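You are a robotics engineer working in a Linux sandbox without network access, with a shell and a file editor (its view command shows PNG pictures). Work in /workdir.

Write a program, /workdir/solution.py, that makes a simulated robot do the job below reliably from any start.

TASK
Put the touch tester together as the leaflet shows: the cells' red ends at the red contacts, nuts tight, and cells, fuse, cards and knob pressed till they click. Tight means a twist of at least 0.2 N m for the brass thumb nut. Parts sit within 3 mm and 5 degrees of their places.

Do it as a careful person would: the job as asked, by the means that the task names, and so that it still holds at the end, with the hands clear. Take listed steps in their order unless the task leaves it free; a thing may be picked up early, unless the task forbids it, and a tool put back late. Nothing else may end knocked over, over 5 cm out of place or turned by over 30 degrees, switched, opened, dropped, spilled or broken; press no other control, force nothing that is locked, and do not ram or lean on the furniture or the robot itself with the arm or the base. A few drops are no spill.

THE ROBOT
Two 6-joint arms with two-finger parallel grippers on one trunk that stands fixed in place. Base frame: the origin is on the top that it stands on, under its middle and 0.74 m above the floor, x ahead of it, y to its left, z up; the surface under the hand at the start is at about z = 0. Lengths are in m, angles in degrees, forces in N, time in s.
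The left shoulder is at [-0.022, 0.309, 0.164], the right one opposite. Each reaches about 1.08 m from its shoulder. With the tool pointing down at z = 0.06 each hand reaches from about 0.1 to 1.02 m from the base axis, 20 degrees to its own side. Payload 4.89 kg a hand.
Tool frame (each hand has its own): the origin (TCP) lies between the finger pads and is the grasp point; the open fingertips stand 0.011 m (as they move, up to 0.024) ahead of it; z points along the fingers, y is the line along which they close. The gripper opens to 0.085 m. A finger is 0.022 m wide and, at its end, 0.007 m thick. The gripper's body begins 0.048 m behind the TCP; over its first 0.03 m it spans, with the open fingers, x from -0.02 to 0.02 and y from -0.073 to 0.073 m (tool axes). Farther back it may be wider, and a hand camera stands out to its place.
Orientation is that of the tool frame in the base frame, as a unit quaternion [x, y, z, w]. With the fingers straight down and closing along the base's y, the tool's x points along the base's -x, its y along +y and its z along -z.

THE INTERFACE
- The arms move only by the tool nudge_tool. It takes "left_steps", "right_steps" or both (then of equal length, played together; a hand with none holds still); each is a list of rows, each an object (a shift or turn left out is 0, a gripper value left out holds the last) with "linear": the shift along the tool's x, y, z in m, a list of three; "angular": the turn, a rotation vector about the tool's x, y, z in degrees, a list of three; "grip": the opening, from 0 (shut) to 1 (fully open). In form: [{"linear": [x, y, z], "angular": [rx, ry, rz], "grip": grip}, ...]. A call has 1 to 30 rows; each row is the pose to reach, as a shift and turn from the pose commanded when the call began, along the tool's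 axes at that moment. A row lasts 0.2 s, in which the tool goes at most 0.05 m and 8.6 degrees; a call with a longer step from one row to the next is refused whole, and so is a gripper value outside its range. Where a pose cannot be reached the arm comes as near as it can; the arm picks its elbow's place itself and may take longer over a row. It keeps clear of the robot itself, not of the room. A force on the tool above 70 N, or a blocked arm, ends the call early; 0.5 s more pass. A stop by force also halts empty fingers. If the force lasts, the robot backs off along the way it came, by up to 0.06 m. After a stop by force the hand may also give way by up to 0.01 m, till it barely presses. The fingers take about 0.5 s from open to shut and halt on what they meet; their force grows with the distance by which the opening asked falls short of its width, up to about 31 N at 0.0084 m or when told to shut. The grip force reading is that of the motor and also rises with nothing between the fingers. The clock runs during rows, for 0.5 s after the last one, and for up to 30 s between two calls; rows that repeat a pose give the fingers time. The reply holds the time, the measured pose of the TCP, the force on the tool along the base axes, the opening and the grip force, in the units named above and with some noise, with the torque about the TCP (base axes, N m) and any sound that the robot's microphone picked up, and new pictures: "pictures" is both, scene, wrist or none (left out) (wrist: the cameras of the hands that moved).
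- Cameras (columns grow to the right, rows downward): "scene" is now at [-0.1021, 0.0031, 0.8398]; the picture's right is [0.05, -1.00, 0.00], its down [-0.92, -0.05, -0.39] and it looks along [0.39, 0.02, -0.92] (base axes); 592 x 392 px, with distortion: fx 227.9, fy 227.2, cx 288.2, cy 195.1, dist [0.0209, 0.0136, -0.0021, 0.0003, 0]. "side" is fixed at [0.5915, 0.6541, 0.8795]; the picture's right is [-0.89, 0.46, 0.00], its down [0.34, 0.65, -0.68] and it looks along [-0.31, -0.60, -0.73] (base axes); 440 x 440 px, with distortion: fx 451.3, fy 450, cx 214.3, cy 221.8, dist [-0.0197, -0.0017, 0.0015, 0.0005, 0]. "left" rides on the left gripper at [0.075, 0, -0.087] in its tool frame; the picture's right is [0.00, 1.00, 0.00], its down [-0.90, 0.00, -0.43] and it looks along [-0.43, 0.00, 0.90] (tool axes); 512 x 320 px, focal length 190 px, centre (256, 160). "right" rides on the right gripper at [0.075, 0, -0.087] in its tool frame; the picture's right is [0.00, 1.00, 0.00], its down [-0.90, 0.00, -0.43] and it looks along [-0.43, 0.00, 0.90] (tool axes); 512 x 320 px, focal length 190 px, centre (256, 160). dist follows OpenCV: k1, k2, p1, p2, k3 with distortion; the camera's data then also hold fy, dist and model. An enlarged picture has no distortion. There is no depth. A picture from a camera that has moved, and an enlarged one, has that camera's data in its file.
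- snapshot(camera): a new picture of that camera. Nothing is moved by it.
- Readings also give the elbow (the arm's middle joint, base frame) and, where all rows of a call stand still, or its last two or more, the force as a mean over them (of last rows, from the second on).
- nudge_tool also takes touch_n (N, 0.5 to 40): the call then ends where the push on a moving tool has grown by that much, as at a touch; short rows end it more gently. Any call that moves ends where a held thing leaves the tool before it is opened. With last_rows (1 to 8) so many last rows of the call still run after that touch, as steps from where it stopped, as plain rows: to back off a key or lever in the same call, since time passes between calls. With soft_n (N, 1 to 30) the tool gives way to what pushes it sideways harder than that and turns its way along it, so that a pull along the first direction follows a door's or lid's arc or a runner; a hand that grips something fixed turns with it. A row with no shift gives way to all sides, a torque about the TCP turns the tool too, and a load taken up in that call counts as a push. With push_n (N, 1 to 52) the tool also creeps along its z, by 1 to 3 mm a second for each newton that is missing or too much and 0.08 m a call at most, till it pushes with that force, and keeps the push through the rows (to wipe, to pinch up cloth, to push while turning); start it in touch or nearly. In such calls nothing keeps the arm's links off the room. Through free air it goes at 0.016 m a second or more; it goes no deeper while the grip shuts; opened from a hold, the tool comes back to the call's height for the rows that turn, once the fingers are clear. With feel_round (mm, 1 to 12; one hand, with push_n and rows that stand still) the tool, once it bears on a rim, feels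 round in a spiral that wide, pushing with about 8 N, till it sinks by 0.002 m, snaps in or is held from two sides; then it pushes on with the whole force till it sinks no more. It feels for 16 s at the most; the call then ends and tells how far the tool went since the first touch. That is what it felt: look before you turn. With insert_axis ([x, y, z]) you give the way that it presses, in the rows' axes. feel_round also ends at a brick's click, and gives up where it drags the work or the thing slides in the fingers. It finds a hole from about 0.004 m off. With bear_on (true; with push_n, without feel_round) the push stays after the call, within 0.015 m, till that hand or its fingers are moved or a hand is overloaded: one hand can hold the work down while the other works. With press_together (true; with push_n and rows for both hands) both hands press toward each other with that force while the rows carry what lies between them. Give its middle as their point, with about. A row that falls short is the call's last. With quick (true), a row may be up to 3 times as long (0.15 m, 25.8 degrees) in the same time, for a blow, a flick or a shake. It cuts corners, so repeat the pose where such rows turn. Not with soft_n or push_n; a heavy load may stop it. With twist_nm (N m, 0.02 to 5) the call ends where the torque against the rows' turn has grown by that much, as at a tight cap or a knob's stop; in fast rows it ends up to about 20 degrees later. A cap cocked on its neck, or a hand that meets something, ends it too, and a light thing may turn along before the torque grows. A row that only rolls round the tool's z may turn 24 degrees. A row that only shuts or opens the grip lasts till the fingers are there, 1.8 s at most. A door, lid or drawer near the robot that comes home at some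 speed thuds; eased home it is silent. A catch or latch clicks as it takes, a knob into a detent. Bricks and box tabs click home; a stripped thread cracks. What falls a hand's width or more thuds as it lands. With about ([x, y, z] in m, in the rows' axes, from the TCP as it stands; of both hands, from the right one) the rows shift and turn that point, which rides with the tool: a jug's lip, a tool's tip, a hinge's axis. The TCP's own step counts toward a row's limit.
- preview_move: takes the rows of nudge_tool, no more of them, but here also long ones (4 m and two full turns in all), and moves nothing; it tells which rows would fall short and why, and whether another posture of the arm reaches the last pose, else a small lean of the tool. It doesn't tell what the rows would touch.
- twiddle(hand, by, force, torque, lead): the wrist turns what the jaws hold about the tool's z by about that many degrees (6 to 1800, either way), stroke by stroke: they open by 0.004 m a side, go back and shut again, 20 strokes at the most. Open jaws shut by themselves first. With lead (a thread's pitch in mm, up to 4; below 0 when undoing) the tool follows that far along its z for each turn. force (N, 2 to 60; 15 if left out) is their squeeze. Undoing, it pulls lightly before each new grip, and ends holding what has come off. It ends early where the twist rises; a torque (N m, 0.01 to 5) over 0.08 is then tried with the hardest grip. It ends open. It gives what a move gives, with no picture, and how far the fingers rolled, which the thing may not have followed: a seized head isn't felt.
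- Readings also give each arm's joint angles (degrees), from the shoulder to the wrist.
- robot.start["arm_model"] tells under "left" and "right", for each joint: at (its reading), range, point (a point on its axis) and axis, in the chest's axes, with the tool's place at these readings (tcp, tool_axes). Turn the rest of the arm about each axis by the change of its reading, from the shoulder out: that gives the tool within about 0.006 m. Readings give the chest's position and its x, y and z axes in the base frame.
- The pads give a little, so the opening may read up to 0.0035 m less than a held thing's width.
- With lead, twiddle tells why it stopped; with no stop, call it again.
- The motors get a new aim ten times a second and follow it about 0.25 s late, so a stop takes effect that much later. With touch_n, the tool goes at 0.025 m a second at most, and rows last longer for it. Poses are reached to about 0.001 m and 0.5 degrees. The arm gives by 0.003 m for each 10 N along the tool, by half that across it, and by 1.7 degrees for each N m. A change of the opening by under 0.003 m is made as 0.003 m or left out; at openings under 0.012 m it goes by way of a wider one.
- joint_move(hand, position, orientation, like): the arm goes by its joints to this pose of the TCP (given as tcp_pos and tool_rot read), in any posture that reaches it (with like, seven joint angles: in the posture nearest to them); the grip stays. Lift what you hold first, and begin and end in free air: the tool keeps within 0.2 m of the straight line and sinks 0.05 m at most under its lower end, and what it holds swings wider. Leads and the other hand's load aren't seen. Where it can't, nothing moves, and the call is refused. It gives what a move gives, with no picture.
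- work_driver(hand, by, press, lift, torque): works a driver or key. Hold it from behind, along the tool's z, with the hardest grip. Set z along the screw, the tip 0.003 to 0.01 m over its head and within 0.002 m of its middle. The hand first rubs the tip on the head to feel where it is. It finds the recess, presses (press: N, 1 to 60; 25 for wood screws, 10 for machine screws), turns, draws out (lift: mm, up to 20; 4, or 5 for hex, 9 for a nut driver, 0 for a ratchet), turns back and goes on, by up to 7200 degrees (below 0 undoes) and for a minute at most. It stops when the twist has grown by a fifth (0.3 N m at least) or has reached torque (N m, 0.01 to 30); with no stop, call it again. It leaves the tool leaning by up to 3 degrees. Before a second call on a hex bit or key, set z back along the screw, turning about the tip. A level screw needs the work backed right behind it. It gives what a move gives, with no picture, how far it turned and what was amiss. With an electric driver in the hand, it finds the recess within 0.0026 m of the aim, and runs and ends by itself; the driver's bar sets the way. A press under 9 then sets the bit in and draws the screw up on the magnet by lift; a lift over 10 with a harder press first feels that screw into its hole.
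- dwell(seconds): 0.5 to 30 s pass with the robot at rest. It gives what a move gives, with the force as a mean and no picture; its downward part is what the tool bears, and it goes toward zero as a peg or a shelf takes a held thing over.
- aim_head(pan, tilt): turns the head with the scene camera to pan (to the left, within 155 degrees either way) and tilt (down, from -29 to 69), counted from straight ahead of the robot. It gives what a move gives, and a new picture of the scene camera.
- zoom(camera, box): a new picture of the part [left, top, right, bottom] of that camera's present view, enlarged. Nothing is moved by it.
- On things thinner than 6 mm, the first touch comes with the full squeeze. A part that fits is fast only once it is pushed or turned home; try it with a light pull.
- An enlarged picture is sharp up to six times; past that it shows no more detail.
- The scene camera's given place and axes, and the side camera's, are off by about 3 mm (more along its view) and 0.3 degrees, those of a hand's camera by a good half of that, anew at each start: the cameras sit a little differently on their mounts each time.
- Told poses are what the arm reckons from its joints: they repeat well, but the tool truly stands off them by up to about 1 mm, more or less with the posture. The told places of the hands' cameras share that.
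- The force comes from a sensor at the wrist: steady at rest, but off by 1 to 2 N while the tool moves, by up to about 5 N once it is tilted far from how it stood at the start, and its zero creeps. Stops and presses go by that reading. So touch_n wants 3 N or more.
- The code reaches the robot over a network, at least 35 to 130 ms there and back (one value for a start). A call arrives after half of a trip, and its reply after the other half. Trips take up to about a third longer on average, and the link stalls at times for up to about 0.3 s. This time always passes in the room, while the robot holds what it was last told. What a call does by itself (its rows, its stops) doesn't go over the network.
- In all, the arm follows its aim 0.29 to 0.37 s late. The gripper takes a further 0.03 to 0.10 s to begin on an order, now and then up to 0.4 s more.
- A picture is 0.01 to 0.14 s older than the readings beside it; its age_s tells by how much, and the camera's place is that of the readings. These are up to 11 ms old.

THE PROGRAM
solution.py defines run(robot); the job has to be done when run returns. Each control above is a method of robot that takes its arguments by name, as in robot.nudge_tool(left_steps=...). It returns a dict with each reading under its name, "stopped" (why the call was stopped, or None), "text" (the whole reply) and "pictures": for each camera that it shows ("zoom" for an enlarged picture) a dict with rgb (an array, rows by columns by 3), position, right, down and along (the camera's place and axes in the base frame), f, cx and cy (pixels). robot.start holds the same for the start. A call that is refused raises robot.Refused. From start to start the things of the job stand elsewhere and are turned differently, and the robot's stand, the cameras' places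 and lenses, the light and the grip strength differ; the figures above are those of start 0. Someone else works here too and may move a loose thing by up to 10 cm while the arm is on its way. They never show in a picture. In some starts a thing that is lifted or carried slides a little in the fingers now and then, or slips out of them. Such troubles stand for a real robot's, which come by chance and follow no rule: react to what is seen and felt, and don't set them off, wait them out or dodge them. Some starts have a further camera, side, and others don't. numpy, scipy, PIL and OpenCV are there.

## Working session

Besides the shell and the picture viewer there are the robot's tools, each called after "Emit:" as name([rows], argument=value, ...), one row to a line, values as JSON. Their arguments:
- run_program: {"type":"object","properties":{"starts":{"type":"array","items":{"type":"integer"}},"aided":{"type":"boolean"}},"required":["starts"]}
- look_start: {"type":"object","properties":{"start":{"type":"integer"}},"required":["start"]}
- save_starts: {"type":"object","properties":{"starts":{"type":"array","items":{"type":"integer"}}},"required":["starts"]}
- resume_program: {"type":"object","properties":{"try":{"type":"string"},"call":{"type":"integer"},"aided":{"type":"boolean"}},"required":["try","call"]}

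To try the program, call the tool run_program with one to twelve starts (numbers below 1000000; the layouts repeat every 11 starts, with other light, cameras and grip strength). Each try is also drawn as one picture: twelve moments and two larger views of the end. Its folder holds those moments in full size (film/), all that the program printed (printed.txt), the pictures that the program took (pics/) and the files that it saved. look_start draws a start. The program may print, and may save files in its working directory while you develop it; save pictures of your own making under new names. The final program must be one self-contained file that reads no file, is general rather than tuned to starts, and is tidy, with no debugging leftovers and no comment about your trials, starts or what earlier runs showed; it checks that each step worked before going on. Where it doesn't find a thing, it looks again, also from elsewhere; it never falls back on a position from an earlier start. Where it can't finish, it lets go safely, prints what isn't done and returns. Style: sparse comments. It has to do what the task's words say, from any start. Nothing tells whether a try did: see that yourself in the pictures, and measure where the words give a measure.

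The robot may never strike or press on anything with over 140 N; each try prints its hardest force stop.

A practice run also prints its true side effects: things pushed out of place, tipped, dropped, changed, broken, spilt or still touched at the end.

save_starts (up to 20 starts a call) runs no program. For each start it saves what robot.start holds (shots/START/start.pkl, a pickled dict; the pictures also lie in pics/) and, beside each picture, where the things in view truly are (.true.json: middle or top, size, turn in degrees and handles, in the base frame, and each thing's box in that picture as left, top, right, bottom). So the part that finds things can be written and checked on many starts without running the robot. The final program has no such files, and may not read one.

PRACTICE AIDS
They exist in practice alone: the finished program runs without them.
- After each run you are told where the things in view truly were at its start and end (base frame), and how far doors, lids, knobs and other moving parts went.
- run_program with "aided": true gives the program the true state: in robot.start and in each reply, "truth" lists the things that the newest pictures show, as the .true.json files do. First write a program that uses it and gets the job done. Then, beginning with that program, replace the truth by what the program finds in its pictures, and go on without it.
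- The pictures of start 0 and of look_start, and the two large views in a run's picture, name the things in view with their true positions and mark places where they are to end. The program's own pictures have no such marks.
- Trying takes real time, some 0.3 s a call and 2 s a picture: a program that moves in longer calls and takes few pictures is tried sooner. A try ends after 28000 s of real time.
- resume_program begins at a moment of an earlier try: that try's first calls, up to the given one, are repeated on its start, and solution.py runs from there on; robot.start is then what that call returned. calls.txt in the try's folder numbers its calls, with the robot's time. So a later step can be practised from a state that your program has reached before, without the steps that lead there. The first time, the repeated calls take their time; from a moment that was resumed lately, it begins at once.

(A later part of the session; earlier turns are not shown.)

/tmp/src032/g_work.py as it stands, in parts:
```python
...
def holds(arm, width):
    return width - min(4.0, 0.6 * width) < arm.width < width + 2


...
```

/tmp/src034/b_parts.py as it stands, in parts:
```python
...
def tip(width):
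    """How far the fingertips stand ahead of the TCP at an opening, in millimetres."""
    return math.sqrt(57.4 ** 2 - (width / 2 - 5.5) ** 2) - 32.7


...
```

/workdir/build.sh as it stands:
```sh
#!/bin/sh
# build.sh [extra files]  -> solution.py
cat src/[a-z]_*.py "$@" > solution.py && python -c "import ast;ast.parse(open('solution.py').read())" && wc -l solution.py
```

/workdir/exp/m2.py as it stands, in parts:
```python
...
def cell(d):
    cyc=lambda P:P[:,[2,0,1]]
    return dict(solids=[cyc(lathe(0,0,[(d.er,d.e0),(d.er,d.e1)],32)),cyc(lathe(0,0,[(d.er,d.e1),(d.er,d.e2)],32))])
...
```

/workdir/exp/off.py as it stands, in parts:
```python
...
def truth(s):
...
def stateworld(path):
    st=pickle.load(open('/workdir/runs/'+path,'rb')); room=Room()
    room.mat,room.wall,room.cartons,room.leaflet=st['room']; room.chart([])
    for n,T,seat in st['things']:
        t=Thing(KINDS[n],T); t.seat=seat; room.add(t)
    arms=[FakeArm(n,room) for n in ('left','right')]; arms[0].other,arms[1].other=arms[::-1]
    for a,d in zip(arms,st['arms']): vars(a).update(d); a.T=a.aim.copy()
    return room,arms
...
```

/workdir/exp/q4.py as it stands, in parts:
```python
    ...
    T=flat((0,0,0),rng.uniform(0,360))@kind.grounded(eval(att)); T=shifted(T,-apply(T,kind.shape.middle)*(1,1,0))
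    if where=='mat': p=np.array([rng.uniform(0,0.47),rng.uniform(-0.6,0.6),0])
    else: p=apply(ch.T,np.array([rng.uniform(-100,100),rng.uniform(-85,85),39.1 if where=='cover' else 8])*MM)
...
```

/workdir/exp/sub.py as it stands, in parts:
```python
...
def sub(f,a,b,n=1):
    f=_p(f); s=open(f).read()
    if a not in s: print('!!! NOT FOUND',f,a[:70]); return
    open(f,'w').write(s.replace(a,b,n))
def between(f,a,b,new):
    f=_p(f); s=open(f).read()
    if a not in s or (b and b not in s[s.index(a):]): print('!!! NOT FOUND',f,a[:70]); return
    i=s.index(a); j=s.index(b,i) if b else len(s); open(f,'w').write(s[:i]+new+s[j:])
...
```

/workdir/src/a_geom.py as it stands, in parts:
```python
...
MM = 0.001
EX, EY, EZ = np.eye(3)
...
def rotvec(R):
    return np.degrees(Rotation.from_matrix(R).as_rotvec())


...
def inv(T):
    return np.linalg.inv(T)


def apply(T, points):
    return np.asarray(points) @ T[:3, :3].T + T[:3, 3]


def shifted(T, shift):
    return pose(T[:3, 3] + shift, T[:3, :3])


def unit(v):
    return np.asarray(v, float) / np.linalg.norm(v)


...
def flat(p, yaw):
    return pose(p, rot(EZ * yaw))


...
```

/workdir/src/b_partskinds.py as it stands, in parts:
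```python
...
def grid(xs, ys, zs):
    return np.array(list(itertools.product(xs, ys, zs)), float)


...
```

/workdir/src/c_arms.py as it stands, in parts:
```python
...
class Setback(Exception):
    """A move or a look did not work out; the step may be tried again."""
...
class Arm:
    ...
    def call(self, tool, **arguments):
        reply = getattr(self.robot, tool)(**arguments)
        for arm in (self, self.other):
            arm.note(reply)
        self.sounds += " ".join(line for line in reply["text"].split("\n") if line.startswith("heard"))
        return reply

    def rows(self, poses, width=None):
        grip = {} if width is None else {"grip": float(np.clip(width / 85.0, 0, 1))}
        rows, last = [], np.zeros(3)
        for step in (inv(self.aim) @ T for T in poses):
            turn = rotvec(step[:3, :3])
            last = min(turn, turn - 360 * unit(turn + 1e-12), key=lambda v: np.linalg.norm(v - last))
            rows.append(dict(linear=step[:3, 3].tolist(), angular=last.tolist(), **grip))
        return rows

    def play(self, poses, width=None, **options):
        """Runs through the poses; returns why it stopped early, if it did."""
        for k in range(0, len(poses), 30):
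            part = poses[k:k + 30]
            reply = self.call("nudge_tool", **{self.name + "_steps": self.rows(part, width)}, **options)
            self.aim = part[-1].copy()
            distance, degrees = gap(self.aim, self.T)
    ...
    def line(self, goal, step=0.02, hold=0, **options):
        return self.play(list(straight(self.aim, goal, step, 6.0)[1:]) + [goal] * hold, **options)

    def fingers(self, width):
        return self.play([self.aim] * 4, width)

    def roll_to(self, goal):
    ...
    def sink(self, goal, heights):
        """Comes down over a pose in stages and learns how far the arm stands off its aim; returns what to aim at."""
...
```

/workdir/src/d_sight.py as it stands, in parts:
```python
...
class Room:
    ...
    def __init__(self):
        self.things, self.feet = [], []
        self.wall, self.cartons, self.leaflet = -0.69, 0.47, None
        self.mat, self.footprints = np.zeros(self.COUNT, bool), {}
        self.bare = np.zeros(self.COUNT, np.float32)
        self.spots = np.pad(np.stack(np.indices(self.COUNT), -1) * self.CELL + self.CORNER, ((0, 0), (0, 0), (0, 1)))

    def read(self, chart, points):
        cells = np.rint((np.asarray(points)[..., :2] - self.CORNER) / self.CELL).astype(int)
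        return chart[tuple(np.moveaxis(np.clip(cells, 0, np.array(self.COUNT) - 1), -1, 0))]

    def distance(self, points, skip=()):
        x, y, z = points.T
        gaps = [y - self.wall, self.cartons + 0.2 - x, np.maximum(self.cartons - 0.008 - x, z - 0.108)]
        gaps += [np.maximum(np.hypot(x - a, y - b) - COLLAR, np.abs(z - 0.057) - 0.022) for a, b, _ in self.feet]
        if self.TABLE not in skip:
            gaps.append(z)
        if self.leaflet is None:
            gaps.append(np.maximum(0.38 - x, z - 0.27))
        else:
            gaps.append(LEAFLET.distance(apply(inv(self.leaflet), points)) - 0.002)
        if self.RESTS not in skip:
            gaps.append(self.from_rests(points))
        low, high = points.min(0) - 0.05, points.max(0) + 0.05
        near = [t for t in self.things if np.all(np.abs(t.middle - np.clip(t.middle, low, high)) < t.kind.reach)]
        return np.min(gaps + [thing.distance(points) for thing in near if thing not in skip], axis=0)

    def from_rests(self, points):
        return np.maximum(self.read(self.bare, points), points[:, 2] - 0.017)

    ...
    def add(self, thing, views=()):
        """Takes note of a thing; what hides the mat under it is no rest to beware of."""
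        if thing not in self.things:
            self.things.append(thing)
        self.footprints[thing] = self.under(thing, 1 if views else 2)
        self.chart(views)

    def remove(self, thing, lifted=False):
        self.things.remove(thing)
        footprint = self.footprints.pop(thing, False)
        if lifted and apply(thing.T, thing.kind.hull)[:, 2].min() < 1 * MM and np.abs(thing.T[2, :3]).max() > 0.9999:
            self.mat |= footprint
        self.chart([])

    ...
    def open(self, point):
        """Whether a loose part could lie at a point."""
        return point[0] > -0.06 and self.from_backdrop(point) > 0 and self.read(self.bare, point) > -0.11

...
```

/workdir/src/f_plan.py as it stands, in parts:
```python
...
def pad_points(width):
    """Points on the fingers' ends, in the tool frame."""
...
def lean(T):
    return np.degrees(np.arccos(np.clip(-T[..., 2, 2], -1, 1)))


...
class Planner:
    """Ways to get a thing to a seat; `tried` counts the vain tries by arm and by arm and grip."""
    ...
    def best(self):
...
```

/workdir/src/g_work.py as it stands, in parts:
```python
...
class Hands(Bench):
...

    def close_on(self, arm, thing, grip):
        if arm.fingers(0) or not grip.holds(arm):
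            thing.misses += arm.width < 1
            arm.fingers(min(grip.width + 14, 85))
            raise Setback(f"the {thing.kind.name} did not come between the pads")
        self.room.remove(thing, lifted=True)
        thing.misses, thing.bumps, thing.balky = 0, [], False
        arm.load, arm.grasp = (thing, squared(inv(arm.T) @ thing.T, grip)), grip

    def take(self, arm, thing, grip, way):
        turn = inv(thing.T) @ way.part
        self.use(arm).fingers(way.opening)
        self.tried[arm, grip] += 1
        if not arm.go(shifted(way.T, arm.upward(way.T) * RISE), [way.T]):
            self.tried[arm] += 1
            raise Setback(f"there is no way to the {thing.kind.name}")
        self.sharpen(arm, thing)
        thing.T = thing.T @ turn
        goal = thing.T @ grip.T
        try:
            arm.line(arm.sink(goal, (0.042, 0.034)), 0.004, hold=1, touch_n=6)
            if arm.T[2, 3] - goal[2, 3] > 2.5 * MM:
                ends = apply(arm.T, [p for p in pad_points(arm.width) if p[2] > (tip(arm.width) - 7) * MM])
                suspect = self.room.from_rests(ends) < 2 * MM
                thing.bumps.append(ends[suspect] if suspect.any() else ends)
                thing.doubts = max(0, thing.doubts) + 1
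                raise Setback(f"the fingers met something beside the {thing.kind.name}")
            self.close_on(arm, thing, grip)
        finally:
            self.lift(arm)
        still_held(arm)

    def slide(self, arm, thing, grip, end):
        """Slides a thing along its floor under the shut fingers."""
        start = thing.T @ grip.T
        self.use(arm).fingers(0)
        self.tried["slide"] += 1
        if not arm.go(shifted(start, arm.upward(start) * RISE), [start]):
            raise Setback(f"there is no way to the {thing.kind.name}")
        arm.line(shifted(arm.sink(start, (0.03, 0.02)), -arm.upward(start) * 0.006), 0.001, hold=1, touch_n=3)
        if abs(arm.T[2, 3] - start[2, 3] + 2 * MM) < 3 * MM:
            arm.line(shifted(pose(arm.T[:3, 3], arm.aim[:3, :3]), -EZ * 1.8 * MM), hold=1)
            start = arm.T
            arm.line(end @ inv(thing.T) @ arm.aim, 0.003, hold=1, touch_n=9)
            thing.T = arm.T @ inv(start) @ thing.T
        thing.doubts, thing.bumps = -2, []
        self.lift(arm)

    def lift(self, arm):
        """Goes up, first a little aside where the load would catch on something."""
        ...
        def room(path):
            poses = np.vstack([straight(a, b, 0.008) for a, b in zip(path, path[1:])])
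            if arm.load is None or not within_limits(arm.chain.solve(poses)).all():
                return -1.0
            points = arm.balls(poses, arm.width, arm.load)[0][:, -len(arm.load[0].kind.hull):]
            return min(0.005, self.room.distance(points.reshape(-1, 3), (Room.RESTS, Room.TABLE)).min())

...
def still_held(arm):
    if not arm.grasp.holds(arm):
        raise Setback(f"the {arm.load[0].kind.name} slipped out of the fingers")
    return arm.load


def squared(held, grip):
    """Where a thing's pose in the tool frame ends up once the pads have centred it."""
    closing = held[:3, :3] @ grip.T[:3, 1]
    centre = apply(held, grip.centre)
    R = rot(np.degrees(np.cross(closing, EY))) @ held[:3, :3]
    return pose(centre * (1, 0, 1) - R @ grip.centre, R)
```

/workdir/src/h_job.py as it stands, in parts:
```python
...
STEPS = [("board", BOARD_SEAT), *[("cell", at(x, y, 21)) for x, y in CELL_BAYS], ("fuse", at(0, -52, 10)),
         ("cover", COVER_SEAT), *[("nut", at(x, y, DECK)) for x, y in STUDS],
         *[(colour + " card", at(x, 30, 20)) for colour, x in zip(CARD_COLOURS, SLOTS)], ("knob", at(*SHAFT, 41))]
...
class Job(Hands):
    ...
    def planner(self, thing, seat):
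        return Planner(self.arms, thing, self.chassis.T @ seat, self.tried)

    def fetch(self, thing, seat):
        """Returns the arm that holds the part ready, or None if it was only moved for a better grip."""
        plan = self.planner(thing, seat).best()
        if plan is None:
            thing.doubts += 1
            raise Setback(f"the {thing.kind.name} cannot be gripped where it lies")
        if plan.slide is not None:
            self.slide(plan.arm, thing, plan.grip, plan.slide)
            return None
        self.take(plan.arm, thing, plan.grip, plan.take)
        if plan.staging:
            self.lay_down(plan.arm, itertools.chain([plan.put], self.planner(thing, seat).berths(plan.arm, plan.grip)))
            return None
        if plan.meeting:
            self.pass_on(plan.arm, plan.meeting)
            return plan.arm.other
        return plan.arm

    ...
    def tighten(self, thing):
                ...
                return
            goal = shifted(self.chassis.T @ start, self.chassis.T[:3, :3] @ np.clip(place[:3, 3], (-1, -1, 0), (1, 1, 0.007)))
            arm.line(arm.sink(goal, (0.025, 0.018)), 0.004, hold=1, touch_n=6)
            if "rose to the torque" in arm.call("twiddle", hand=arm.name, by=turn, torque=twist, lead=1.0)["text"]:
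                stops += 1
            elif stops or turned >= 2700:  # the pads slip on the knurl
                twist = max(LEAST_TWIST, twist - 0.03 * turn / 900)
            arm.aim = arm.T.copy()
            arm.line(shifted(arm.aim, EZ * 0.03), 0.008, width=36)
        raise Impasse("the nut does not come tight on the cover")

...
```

Emit:
run_program(starts=[91], aided=true)

```text
start 91: the program ran to its end; ended at 63 s after 43 calls; force stops 0; side effects: none; picture: runs/044_start91/film.png
truly, at the start (base frame, m): touch tester chassis middle [0.3, 0.01, 0.026], turned -91.0 degrees; main board middle [0.111, -0.165, 0.018], turned -88.0 degrees; tester cover middle [0.329, 0.267, 0.014], turned -13.0 degrees; cell middle [0.189, -0.377, 0.009], turned 67.0 degrees; cell middle [0.323, -0.445, 0.011], turned -66.0 degrees; fuse middle [0.434, -0.132, 0.003], turned 59.0 degrees; brass thumb nut middle [0.062, 0.19, 0.007], turned 105.0 degrees; brass thumb nut middle [0.22, 0.449, 0.007], turned 23.0 degrees; round knob middle [0.116, 0.317, 0.008], turned 15.0 degrees; red model card middle [0.322, -0.204, 0.026], turned -88.0 degrees; blue model card middle [0.326, -0.3, 0.026], turned -88.0 degrees; yellow model card middle [0.324, -0.268, 0.026], turned -88.0 degrees; white model card middle [0.32, -0.173, 0.026], turned -88.0 degrees; tester leaflet middle [0.574, -0.006, 0.133], turned -89.0 degrees; sealed cragfil carton middle [0.623, -0.56, 0.052], turned -88.0 degrees; sealed cragfil carton middle [0.617, -0.435, 0.052], turned -92.0 degrees
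truly, at the end (base frame, m): touch tester chassis middle [0.3, 0.01, 0.026], turned -91.0 degrees; main board middle [0.111, -0.165, 0.018], turned -88.0 degrees; tester cover middle [0.329, 0.267, 0.014], turned -13.0 degrees; cell middle [0.189, -0.377, 0.009], turned 67.0 degrees; cell middle [0.322, -0.447, 0.011], turned -63.0 degrees; fuse middle [0.434, -0.132, 0.003], turned 59.0 degrees; brass thumb nut middle [0.062, 0.19, 0.007], turned 105.0 degrees; brass thumb nut middle [0.22, 0.449, 0.007], turned 23.0 degrees; round knob middle [0.116, 0.317, 0.008], turned 15.0 degrees; red model card middle [0.322, -0.204, 0.026], turned -88.0 degrees; blue model card middle [0.326, -0.3, 0.026], turned -88.0 degrees; yellow model card middle [0.324, -0.268, 0.026], turned -88.0 degrees; white model card middle [0.32, -0.173, 0.026], turned -88.0 degrees; cell rest middle [0.362, -0.395, 0.007], turned -84.0 degrees; slotted card holder middle [0.323, -0.236, 0.009], turned -88.0 degrees; sealed cragfil carton middle [0.617, -0.435, 0.052], turned -92.0 degrees
  [13] snapshot | taken
{'name': 'cell rest', 'centre': [0.362, -0.388, 0.007], 'size': [0.06, 0.11, 0.013], 'yaw': -81.0, 'tilt': 0, 'foot_top_z': [0.0, 0.013]}
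touch stopped stopped in row 1 (right hand): the force on the tool changed by as much as was asked; the commanded pose now lies on the row's line, as far along as the tool got w 61.1 F [-1.41  2.5   5.32] moved [0.5 0.6 3.4] 23.9
touch rows stopped stopped in row 4 (right hand): the force on the tool changed by as much as was asked; the commanded pose now lies on the row's line, as far along as the tool got w 72.8 F [-0.69  0.25  0.95] moved [0.7 0.  0.8] 35.3
soft stopped None w 61.1 F [-1.76  1.26  7.11] moved [-0.1  1.2  2.7] 45.8
soft rows stopped None w 61.1 F [-1.16  0.48  2.94] moved [-0.1  0.6  1.8] 58.3
```

```bash
cd /workdir; cat > /tmp/e.py <<'E'
exec(open('/workdir/exp/sub.py').read())
sub(C,'''    def rows(self, poses, width=None):
        grip = {} if width is None else {"grip": float(np.clip(width / 85.0, 0, 1))}
        rows, last = [], np.zeros(3)
        for step in (inv(self.aim) @ T for T in poses):
            turn = rotvec(step[:3, :3])
            last = min(turn, turn - 360 * unit(turn + 1e-12), key=lambda v: np.linalg.norm(v - last))
            rows.append(dict(linear=step[:3, 3].tolist(), angular=last.tolist(), **grip))
        return rows

    def play(self, poses, width=None, **options):
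        """Runs through the poses; returns why it stopped early, if it did."""
        for k in range(0, len(poses), 30):
            part = poses[k:k + 30]
            reply = self.call("nudge_tool", **{self.name + "_steps": self.rows(part, width)}, **options)
''','''    def rows(self, poses, widths=()):
        rows, last = [], np.zeros(3)
        for step in (inv(self.aim) @ T for T in poses):
            turn = rotvec(step[:3, :3])
            last = min(turn, turn - 360 * unit(turn + 1e-12), key=lambda v: np.linalg.norm(v - last))
            rows.append(dict(linear=step[:3, 3].tolist(), angular=last.tolist()))
        for row, width in zip(rows, widths):
            row["grip"] = float(np.clip(width / 85.0, 0, 1))
        return rows

    def play(self, poses, widths=(), **options):
        """Runs through the poses, the first of them with these openings; returns why it stopped early, if it did."""
        for k in range(0, len(poses), 30):
            part = poses[k:k + 30]
            reply = self.call("nudge_tool", **{self.name + "_steps": self.rows(part, widths[k:])}, **options)
''')
sub(C,'''        return self.play([self.aim] * 4, width)
''','''        return self.play([self.aim] * 4, [width] * 4)

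    def pinch(self, width):
        """Shuts the fingers in steps on something that wide; returns why they stopped early, if they did."""
        widths = [*np.arange(self.width - 4, max(width, 13), -4), 0, 0, 0, 0]
        return self.play([self.aim] * len(widths), widths, touch_n=20)
''')
between(G,"    def close_on(self, arm, thing, grip):","    def take(self","")
between(G,"        try:\n            arm.line(arm.sink(goal, (0.042","    def slide(self",'''        try:
            arm.line(arm.sink(goal, (0.042, 0.034)), 0.004, hold=1, touch_n=6)
            self.close_on(arm, thing, grip, goal)
        except Setback:
            arm.fingers(way.opening)
            raise
        finally:
            self.lift(arm)
        still_held(arm)

''')
sub(G,"    def take(self",'''    def close_on(self, arm, thing, grip, goal):
        ends = apply(arm.T, [p for p in pad_points(arm.width) if p[2] > (tip(arm.width) - 7) * MM])
        if arm.T[2, 3] - goal[2, 3] > 2.5 * MM or arm.pinch(grip.width):
            suspect = self.room.from_rests(ends) < 2 * MM
            thing.bumps.append(ends[suspect] if suspect.any() else ends)
            thing.doubts = max(0, thing.doubts) + 1
            raise Setback(f"the fingers met something beside the {thing.kind.name}")
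        if not grip.holds(arm):
            thing.misses += arm.width < 1
            raise Setback(f"the {thing.kind.name} did not come between the pads")
        self.room.remove(thing, lifted=True)
        thing.misses, thing.bumps, thing.balky = 0, [], False
        arm.load, arm.grasp = (thing, squared(inv(arm.T) @ thing.T, grip)), grip

    def take(self''')
sub(H,"arm.line(shifted(arm.aim, EZ * 0.03), 0.008, width=36)","arm.line(shifted(arm.aim, EZ * 0.03), 0.008, widths=[36])")
E
python /tmp/e.py; cat exp/sub.py; grep -n "width=" src/*.py | grep -v "def "; sed -n '/def close_on/,/def slide/p' src/g_work.py
sed -e 's/rng.uniform(0,0.47)/rng.uniform(*eval(os.environ.get("XR","(0,0.47)")))/' -i exp/q4.py
(XR="(0.45,0.52)" python exp/q4.py 042_start87/s2.st cell "np.eye(3)" mat 30 & python exp/q4.py 042_start87/s2.st cell "np.eye(3)" mat 60; wait)
```

```text
import glob as _g
def _p(f): return _g.glob('/workdir/src/'+f.replace('src/','')+'*')[0]
def sub(f,a,b,n=1):
    f=_p(f); s=open(f).read()
    if a not in s: print('!!! NOT FOUND',f,a[:70]); return
    open(f,'w').write(s.replace(a,b,n))
def between(f,a,b,new):
    f=_p(f); s=open(f).read()
    if a not in s or (b and b not in s[s.index(a):]): print('!!! NOT FOUND',f,a[:70]); return
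    i=s.index(a); j=s.index(b,i) if b else len(s); open(f,'w').write(s[:i]+new+s[j:])
A,P,K,C,D,E_,F,G,H='a_','b_parts.py','b_partskinds','c_','d_','e_','f_','g_','h_'
    def close_on(self, arm, thing, grip, goal):
        ends = apply(arm.T, [p for p in pad_points(arm.width) if p[2] > (tip(arm.width) - 7) * MM])
        if arm.T[2, 3] - goal[2, 3] > 2.5 * MM or arm.pinch(grip.width):
            suspect = self.room.from_rests(ends) < 2 * MM
            thing.bumps.append(ends[suspect] if suspect.any() else ends)
            thing.doubts = max(0, thing.doubts) + 1
            raise Setback(f"the fingers met something beside the {thing.kind.name}")
        if not grip.holds(arm):
            thing.misses += arm.width < 1
            raise Setback(f"the {thing.kind.name} did not come between the pads")
        self.room.remove(thing, lifted=True)
        thing.misses, thing.bumps, thing.balky = 0, [], False
        arm.load, arm.grasp = (thing, squared(inv(arm.T) @ thing.T, grip)), grip

    def take(self, arm, thing, grip, way):
        turn = inv(thing.T) @ way.part
        self.use(arm).fingers(way.opening)
        self.tried[arm, grip] += 1
        if not arm.go(shifted(way.T, arm.upward(way.T) * RISE), [way.T]):
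            self.tried[arm] += 1
            raise Setback(f"there is no way to the {thing.kind.name}")
        self.sharpen(arm, thing)
        thing.T = thing.T @ turn
        goal = thing.T @ grip.T
        try:
            arm.line(arm.sink(goal, (0.042, 0.034)), 0.004, hold=1, touch_n=6)
            self.close_on(arm, thing, grip, goal)
        except Setback:
            arm.fingers(way.opening)
            raise
        finally:
            self.lift(arm)
        still_held(arm)

    def slide(self, arm, thing, grip, end):
cell np.eye(3) mat {'direct': 13, 'slide': 7, 'stage': 3} 2.9s []
cell np.eye(3) mat {'direct': 9, 'slide': 8, 'stage': 6} 5.8s []
```

```bash
cd /workdir; cat > exp/q10.py <<'E'
exec(open('/workdir/exp/off.py').read())
for L in range(11):
    out=[]
    for t in truth(L):
        if 'carton' in t['name']:
            c=apply(flat(t['centre'],t['yaw']),grid((-.5,.5),(-.5,.5),[0])*t['size'])
            out.append((round(t['centre'][1],2),int(c[:,0].min()*1000),round(t['size'][2],3)))
    print(L,sorted(out))
E
python exp/q10.py
```

```text
0 [(-0.61, 538, 0.103), (-0.48, 532, 0.103), (-0.35, 537, 0.103)]
1 [(-0.56, 488, 0.103), (-0.43, 482, 0.103)]
2 [(-0.39, 531, 0.103), (-0.26, 537, 0.103), (0.36, 513, 0.103)]
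3 [(-0.56, 538, 0.103), (-0.43, 532, 0.103)]
4 [(-0.61, 538, 0.103), (-0.48, 532, 0.103), (-0.35, 537, 0.103)]
5 [(-0.71, 538, 0.103), (-0.58, 532, 0.103), (-0.46, 537, 0.103)]
6 [(-0.61, 538, 0.103), (-0.48, 532, 0.103)]
7 [(-0.15, 537, 0.103), (0.46, 513, 0.103), (0.59, 521, 0.103)]
8 [(-0.51, 538, 0.103), (-0.39, 532, 0.103), (-0.26, 537, 0.103)]
9 [(-0.15, 537, 0.103), (0.46, 513, 0.103), (0.59, 521, 0.103)]
10 [(-0.46, 537, 0.103)]
```

```bash
cd /workdir; cat > exp/q11.py <<'E'
exec(open('/workdir/exp/off.py').read())
room,arms=stateworld('042_start87/s2.st')
for a in arms: a.T=a.aim=a.home.copy()
ch=[t for t in room.things if t.kind.name=='chassis'][0]; cell=[t for t in room.things if t.kind.name=='cell' and t.seat is None][0]
c0=room.cartons
for p,yaw in (((0.471,-0.4974,0.009),83),((0.511,-0.4377,0.009),76),((0.525,-0.48,0.009),90)):
  for lee in (0,0.007,0.014,0.021):
    room.cartons=c0+lee; room.remove(cell); cell.T=flat(p,yaw); room.add(cell,[]); t0=time.time()
    P=Planner(arms,cell,ch.T@STEPS[2][1],collections.Counter()).best()
    print(p,lee,P and ('slide' if P.slide is not None else 'stage' if P.staging else 'direct',P.grip.width,round(P.grip.cost),round(P.take.cost),round(lean(P.take.T))),round(time.time()-t0))
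E
python exp/q11.py
```

```text
(0.471, -0.4974, 0.009) 0 ('stage', 65, 11, 3, 5) 8
(0.471, -0.4974, 0.009) 0.007 ('direct', 18, 11, 34, 18) 3
(0.471, -0.4974, 0.009) 0.014 ('direct', 18, 10, 26, 15) 2
(0.471, -0.4974, 0.009) 0.021 ('direct', 18, 10, 23, 15) 2
(0.511, -0.4377, 0.009) 0 None 5
(0.511, -0.4377, 0.009) 0.007 ('stage', np.float64(65.2362406427828), 161, 15, 20) 5
(0.511, -0.4377, 0.009) 0.014 ('stage', np.float64(66.00806313169277), 35, 18, 20) 5
(0.511, -0.4377, 0.009) 0.021 ('stage', np.float64(66.00806313169277), 35, 18, 20) 7
(0.525, -0.48, 0.009) 0 None 5
(0.525, -0.48, 0.009) 0.007 None 5
(0.525, -0.48, 0.009) 0.014 None 5
(0.525, -0.48, 0.009) 0.021 ('stage', 65, 12, 11, 25) 5
```

```bash
cd /workdir; cat > /tmp/e.py <<'E'
exec(open('/workdir/exp/sub.py').read())
sub(D,"self.wall, self.cartons, self.leaflet = -0.69, 0.47, None","self.wall, self.cartons, self.leaflet, self.margin = -0.69, 0.47, None, 0.008")
sub(D,"np.maximum(self.cartons - 0.008 - x, z - 0.108)","np.maximum(self.cartons - self.margin - x, z - 0.108)")
sub(H,'''        plan = self.planner(thing, seat).best()
        if plan is None:
            thing.doubts += 1
''','''        # The cartons do not stand in line, so the fingers may feel their way closer to them if nothing else will do.
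        self.room.margin = 0.008 - 0.01 * min(2, self.tried["plan"])
        plan = self.planner(thing, seat).best()
        if plan is None:
            thing.doubts += 1
            self.tried["plan"] += 1
''')
E
python /tmp/e.py
./build.sh exp/dev.py exp/trace.py exp/rec.py exp/full.py
```

```text
2686 solution.py
```

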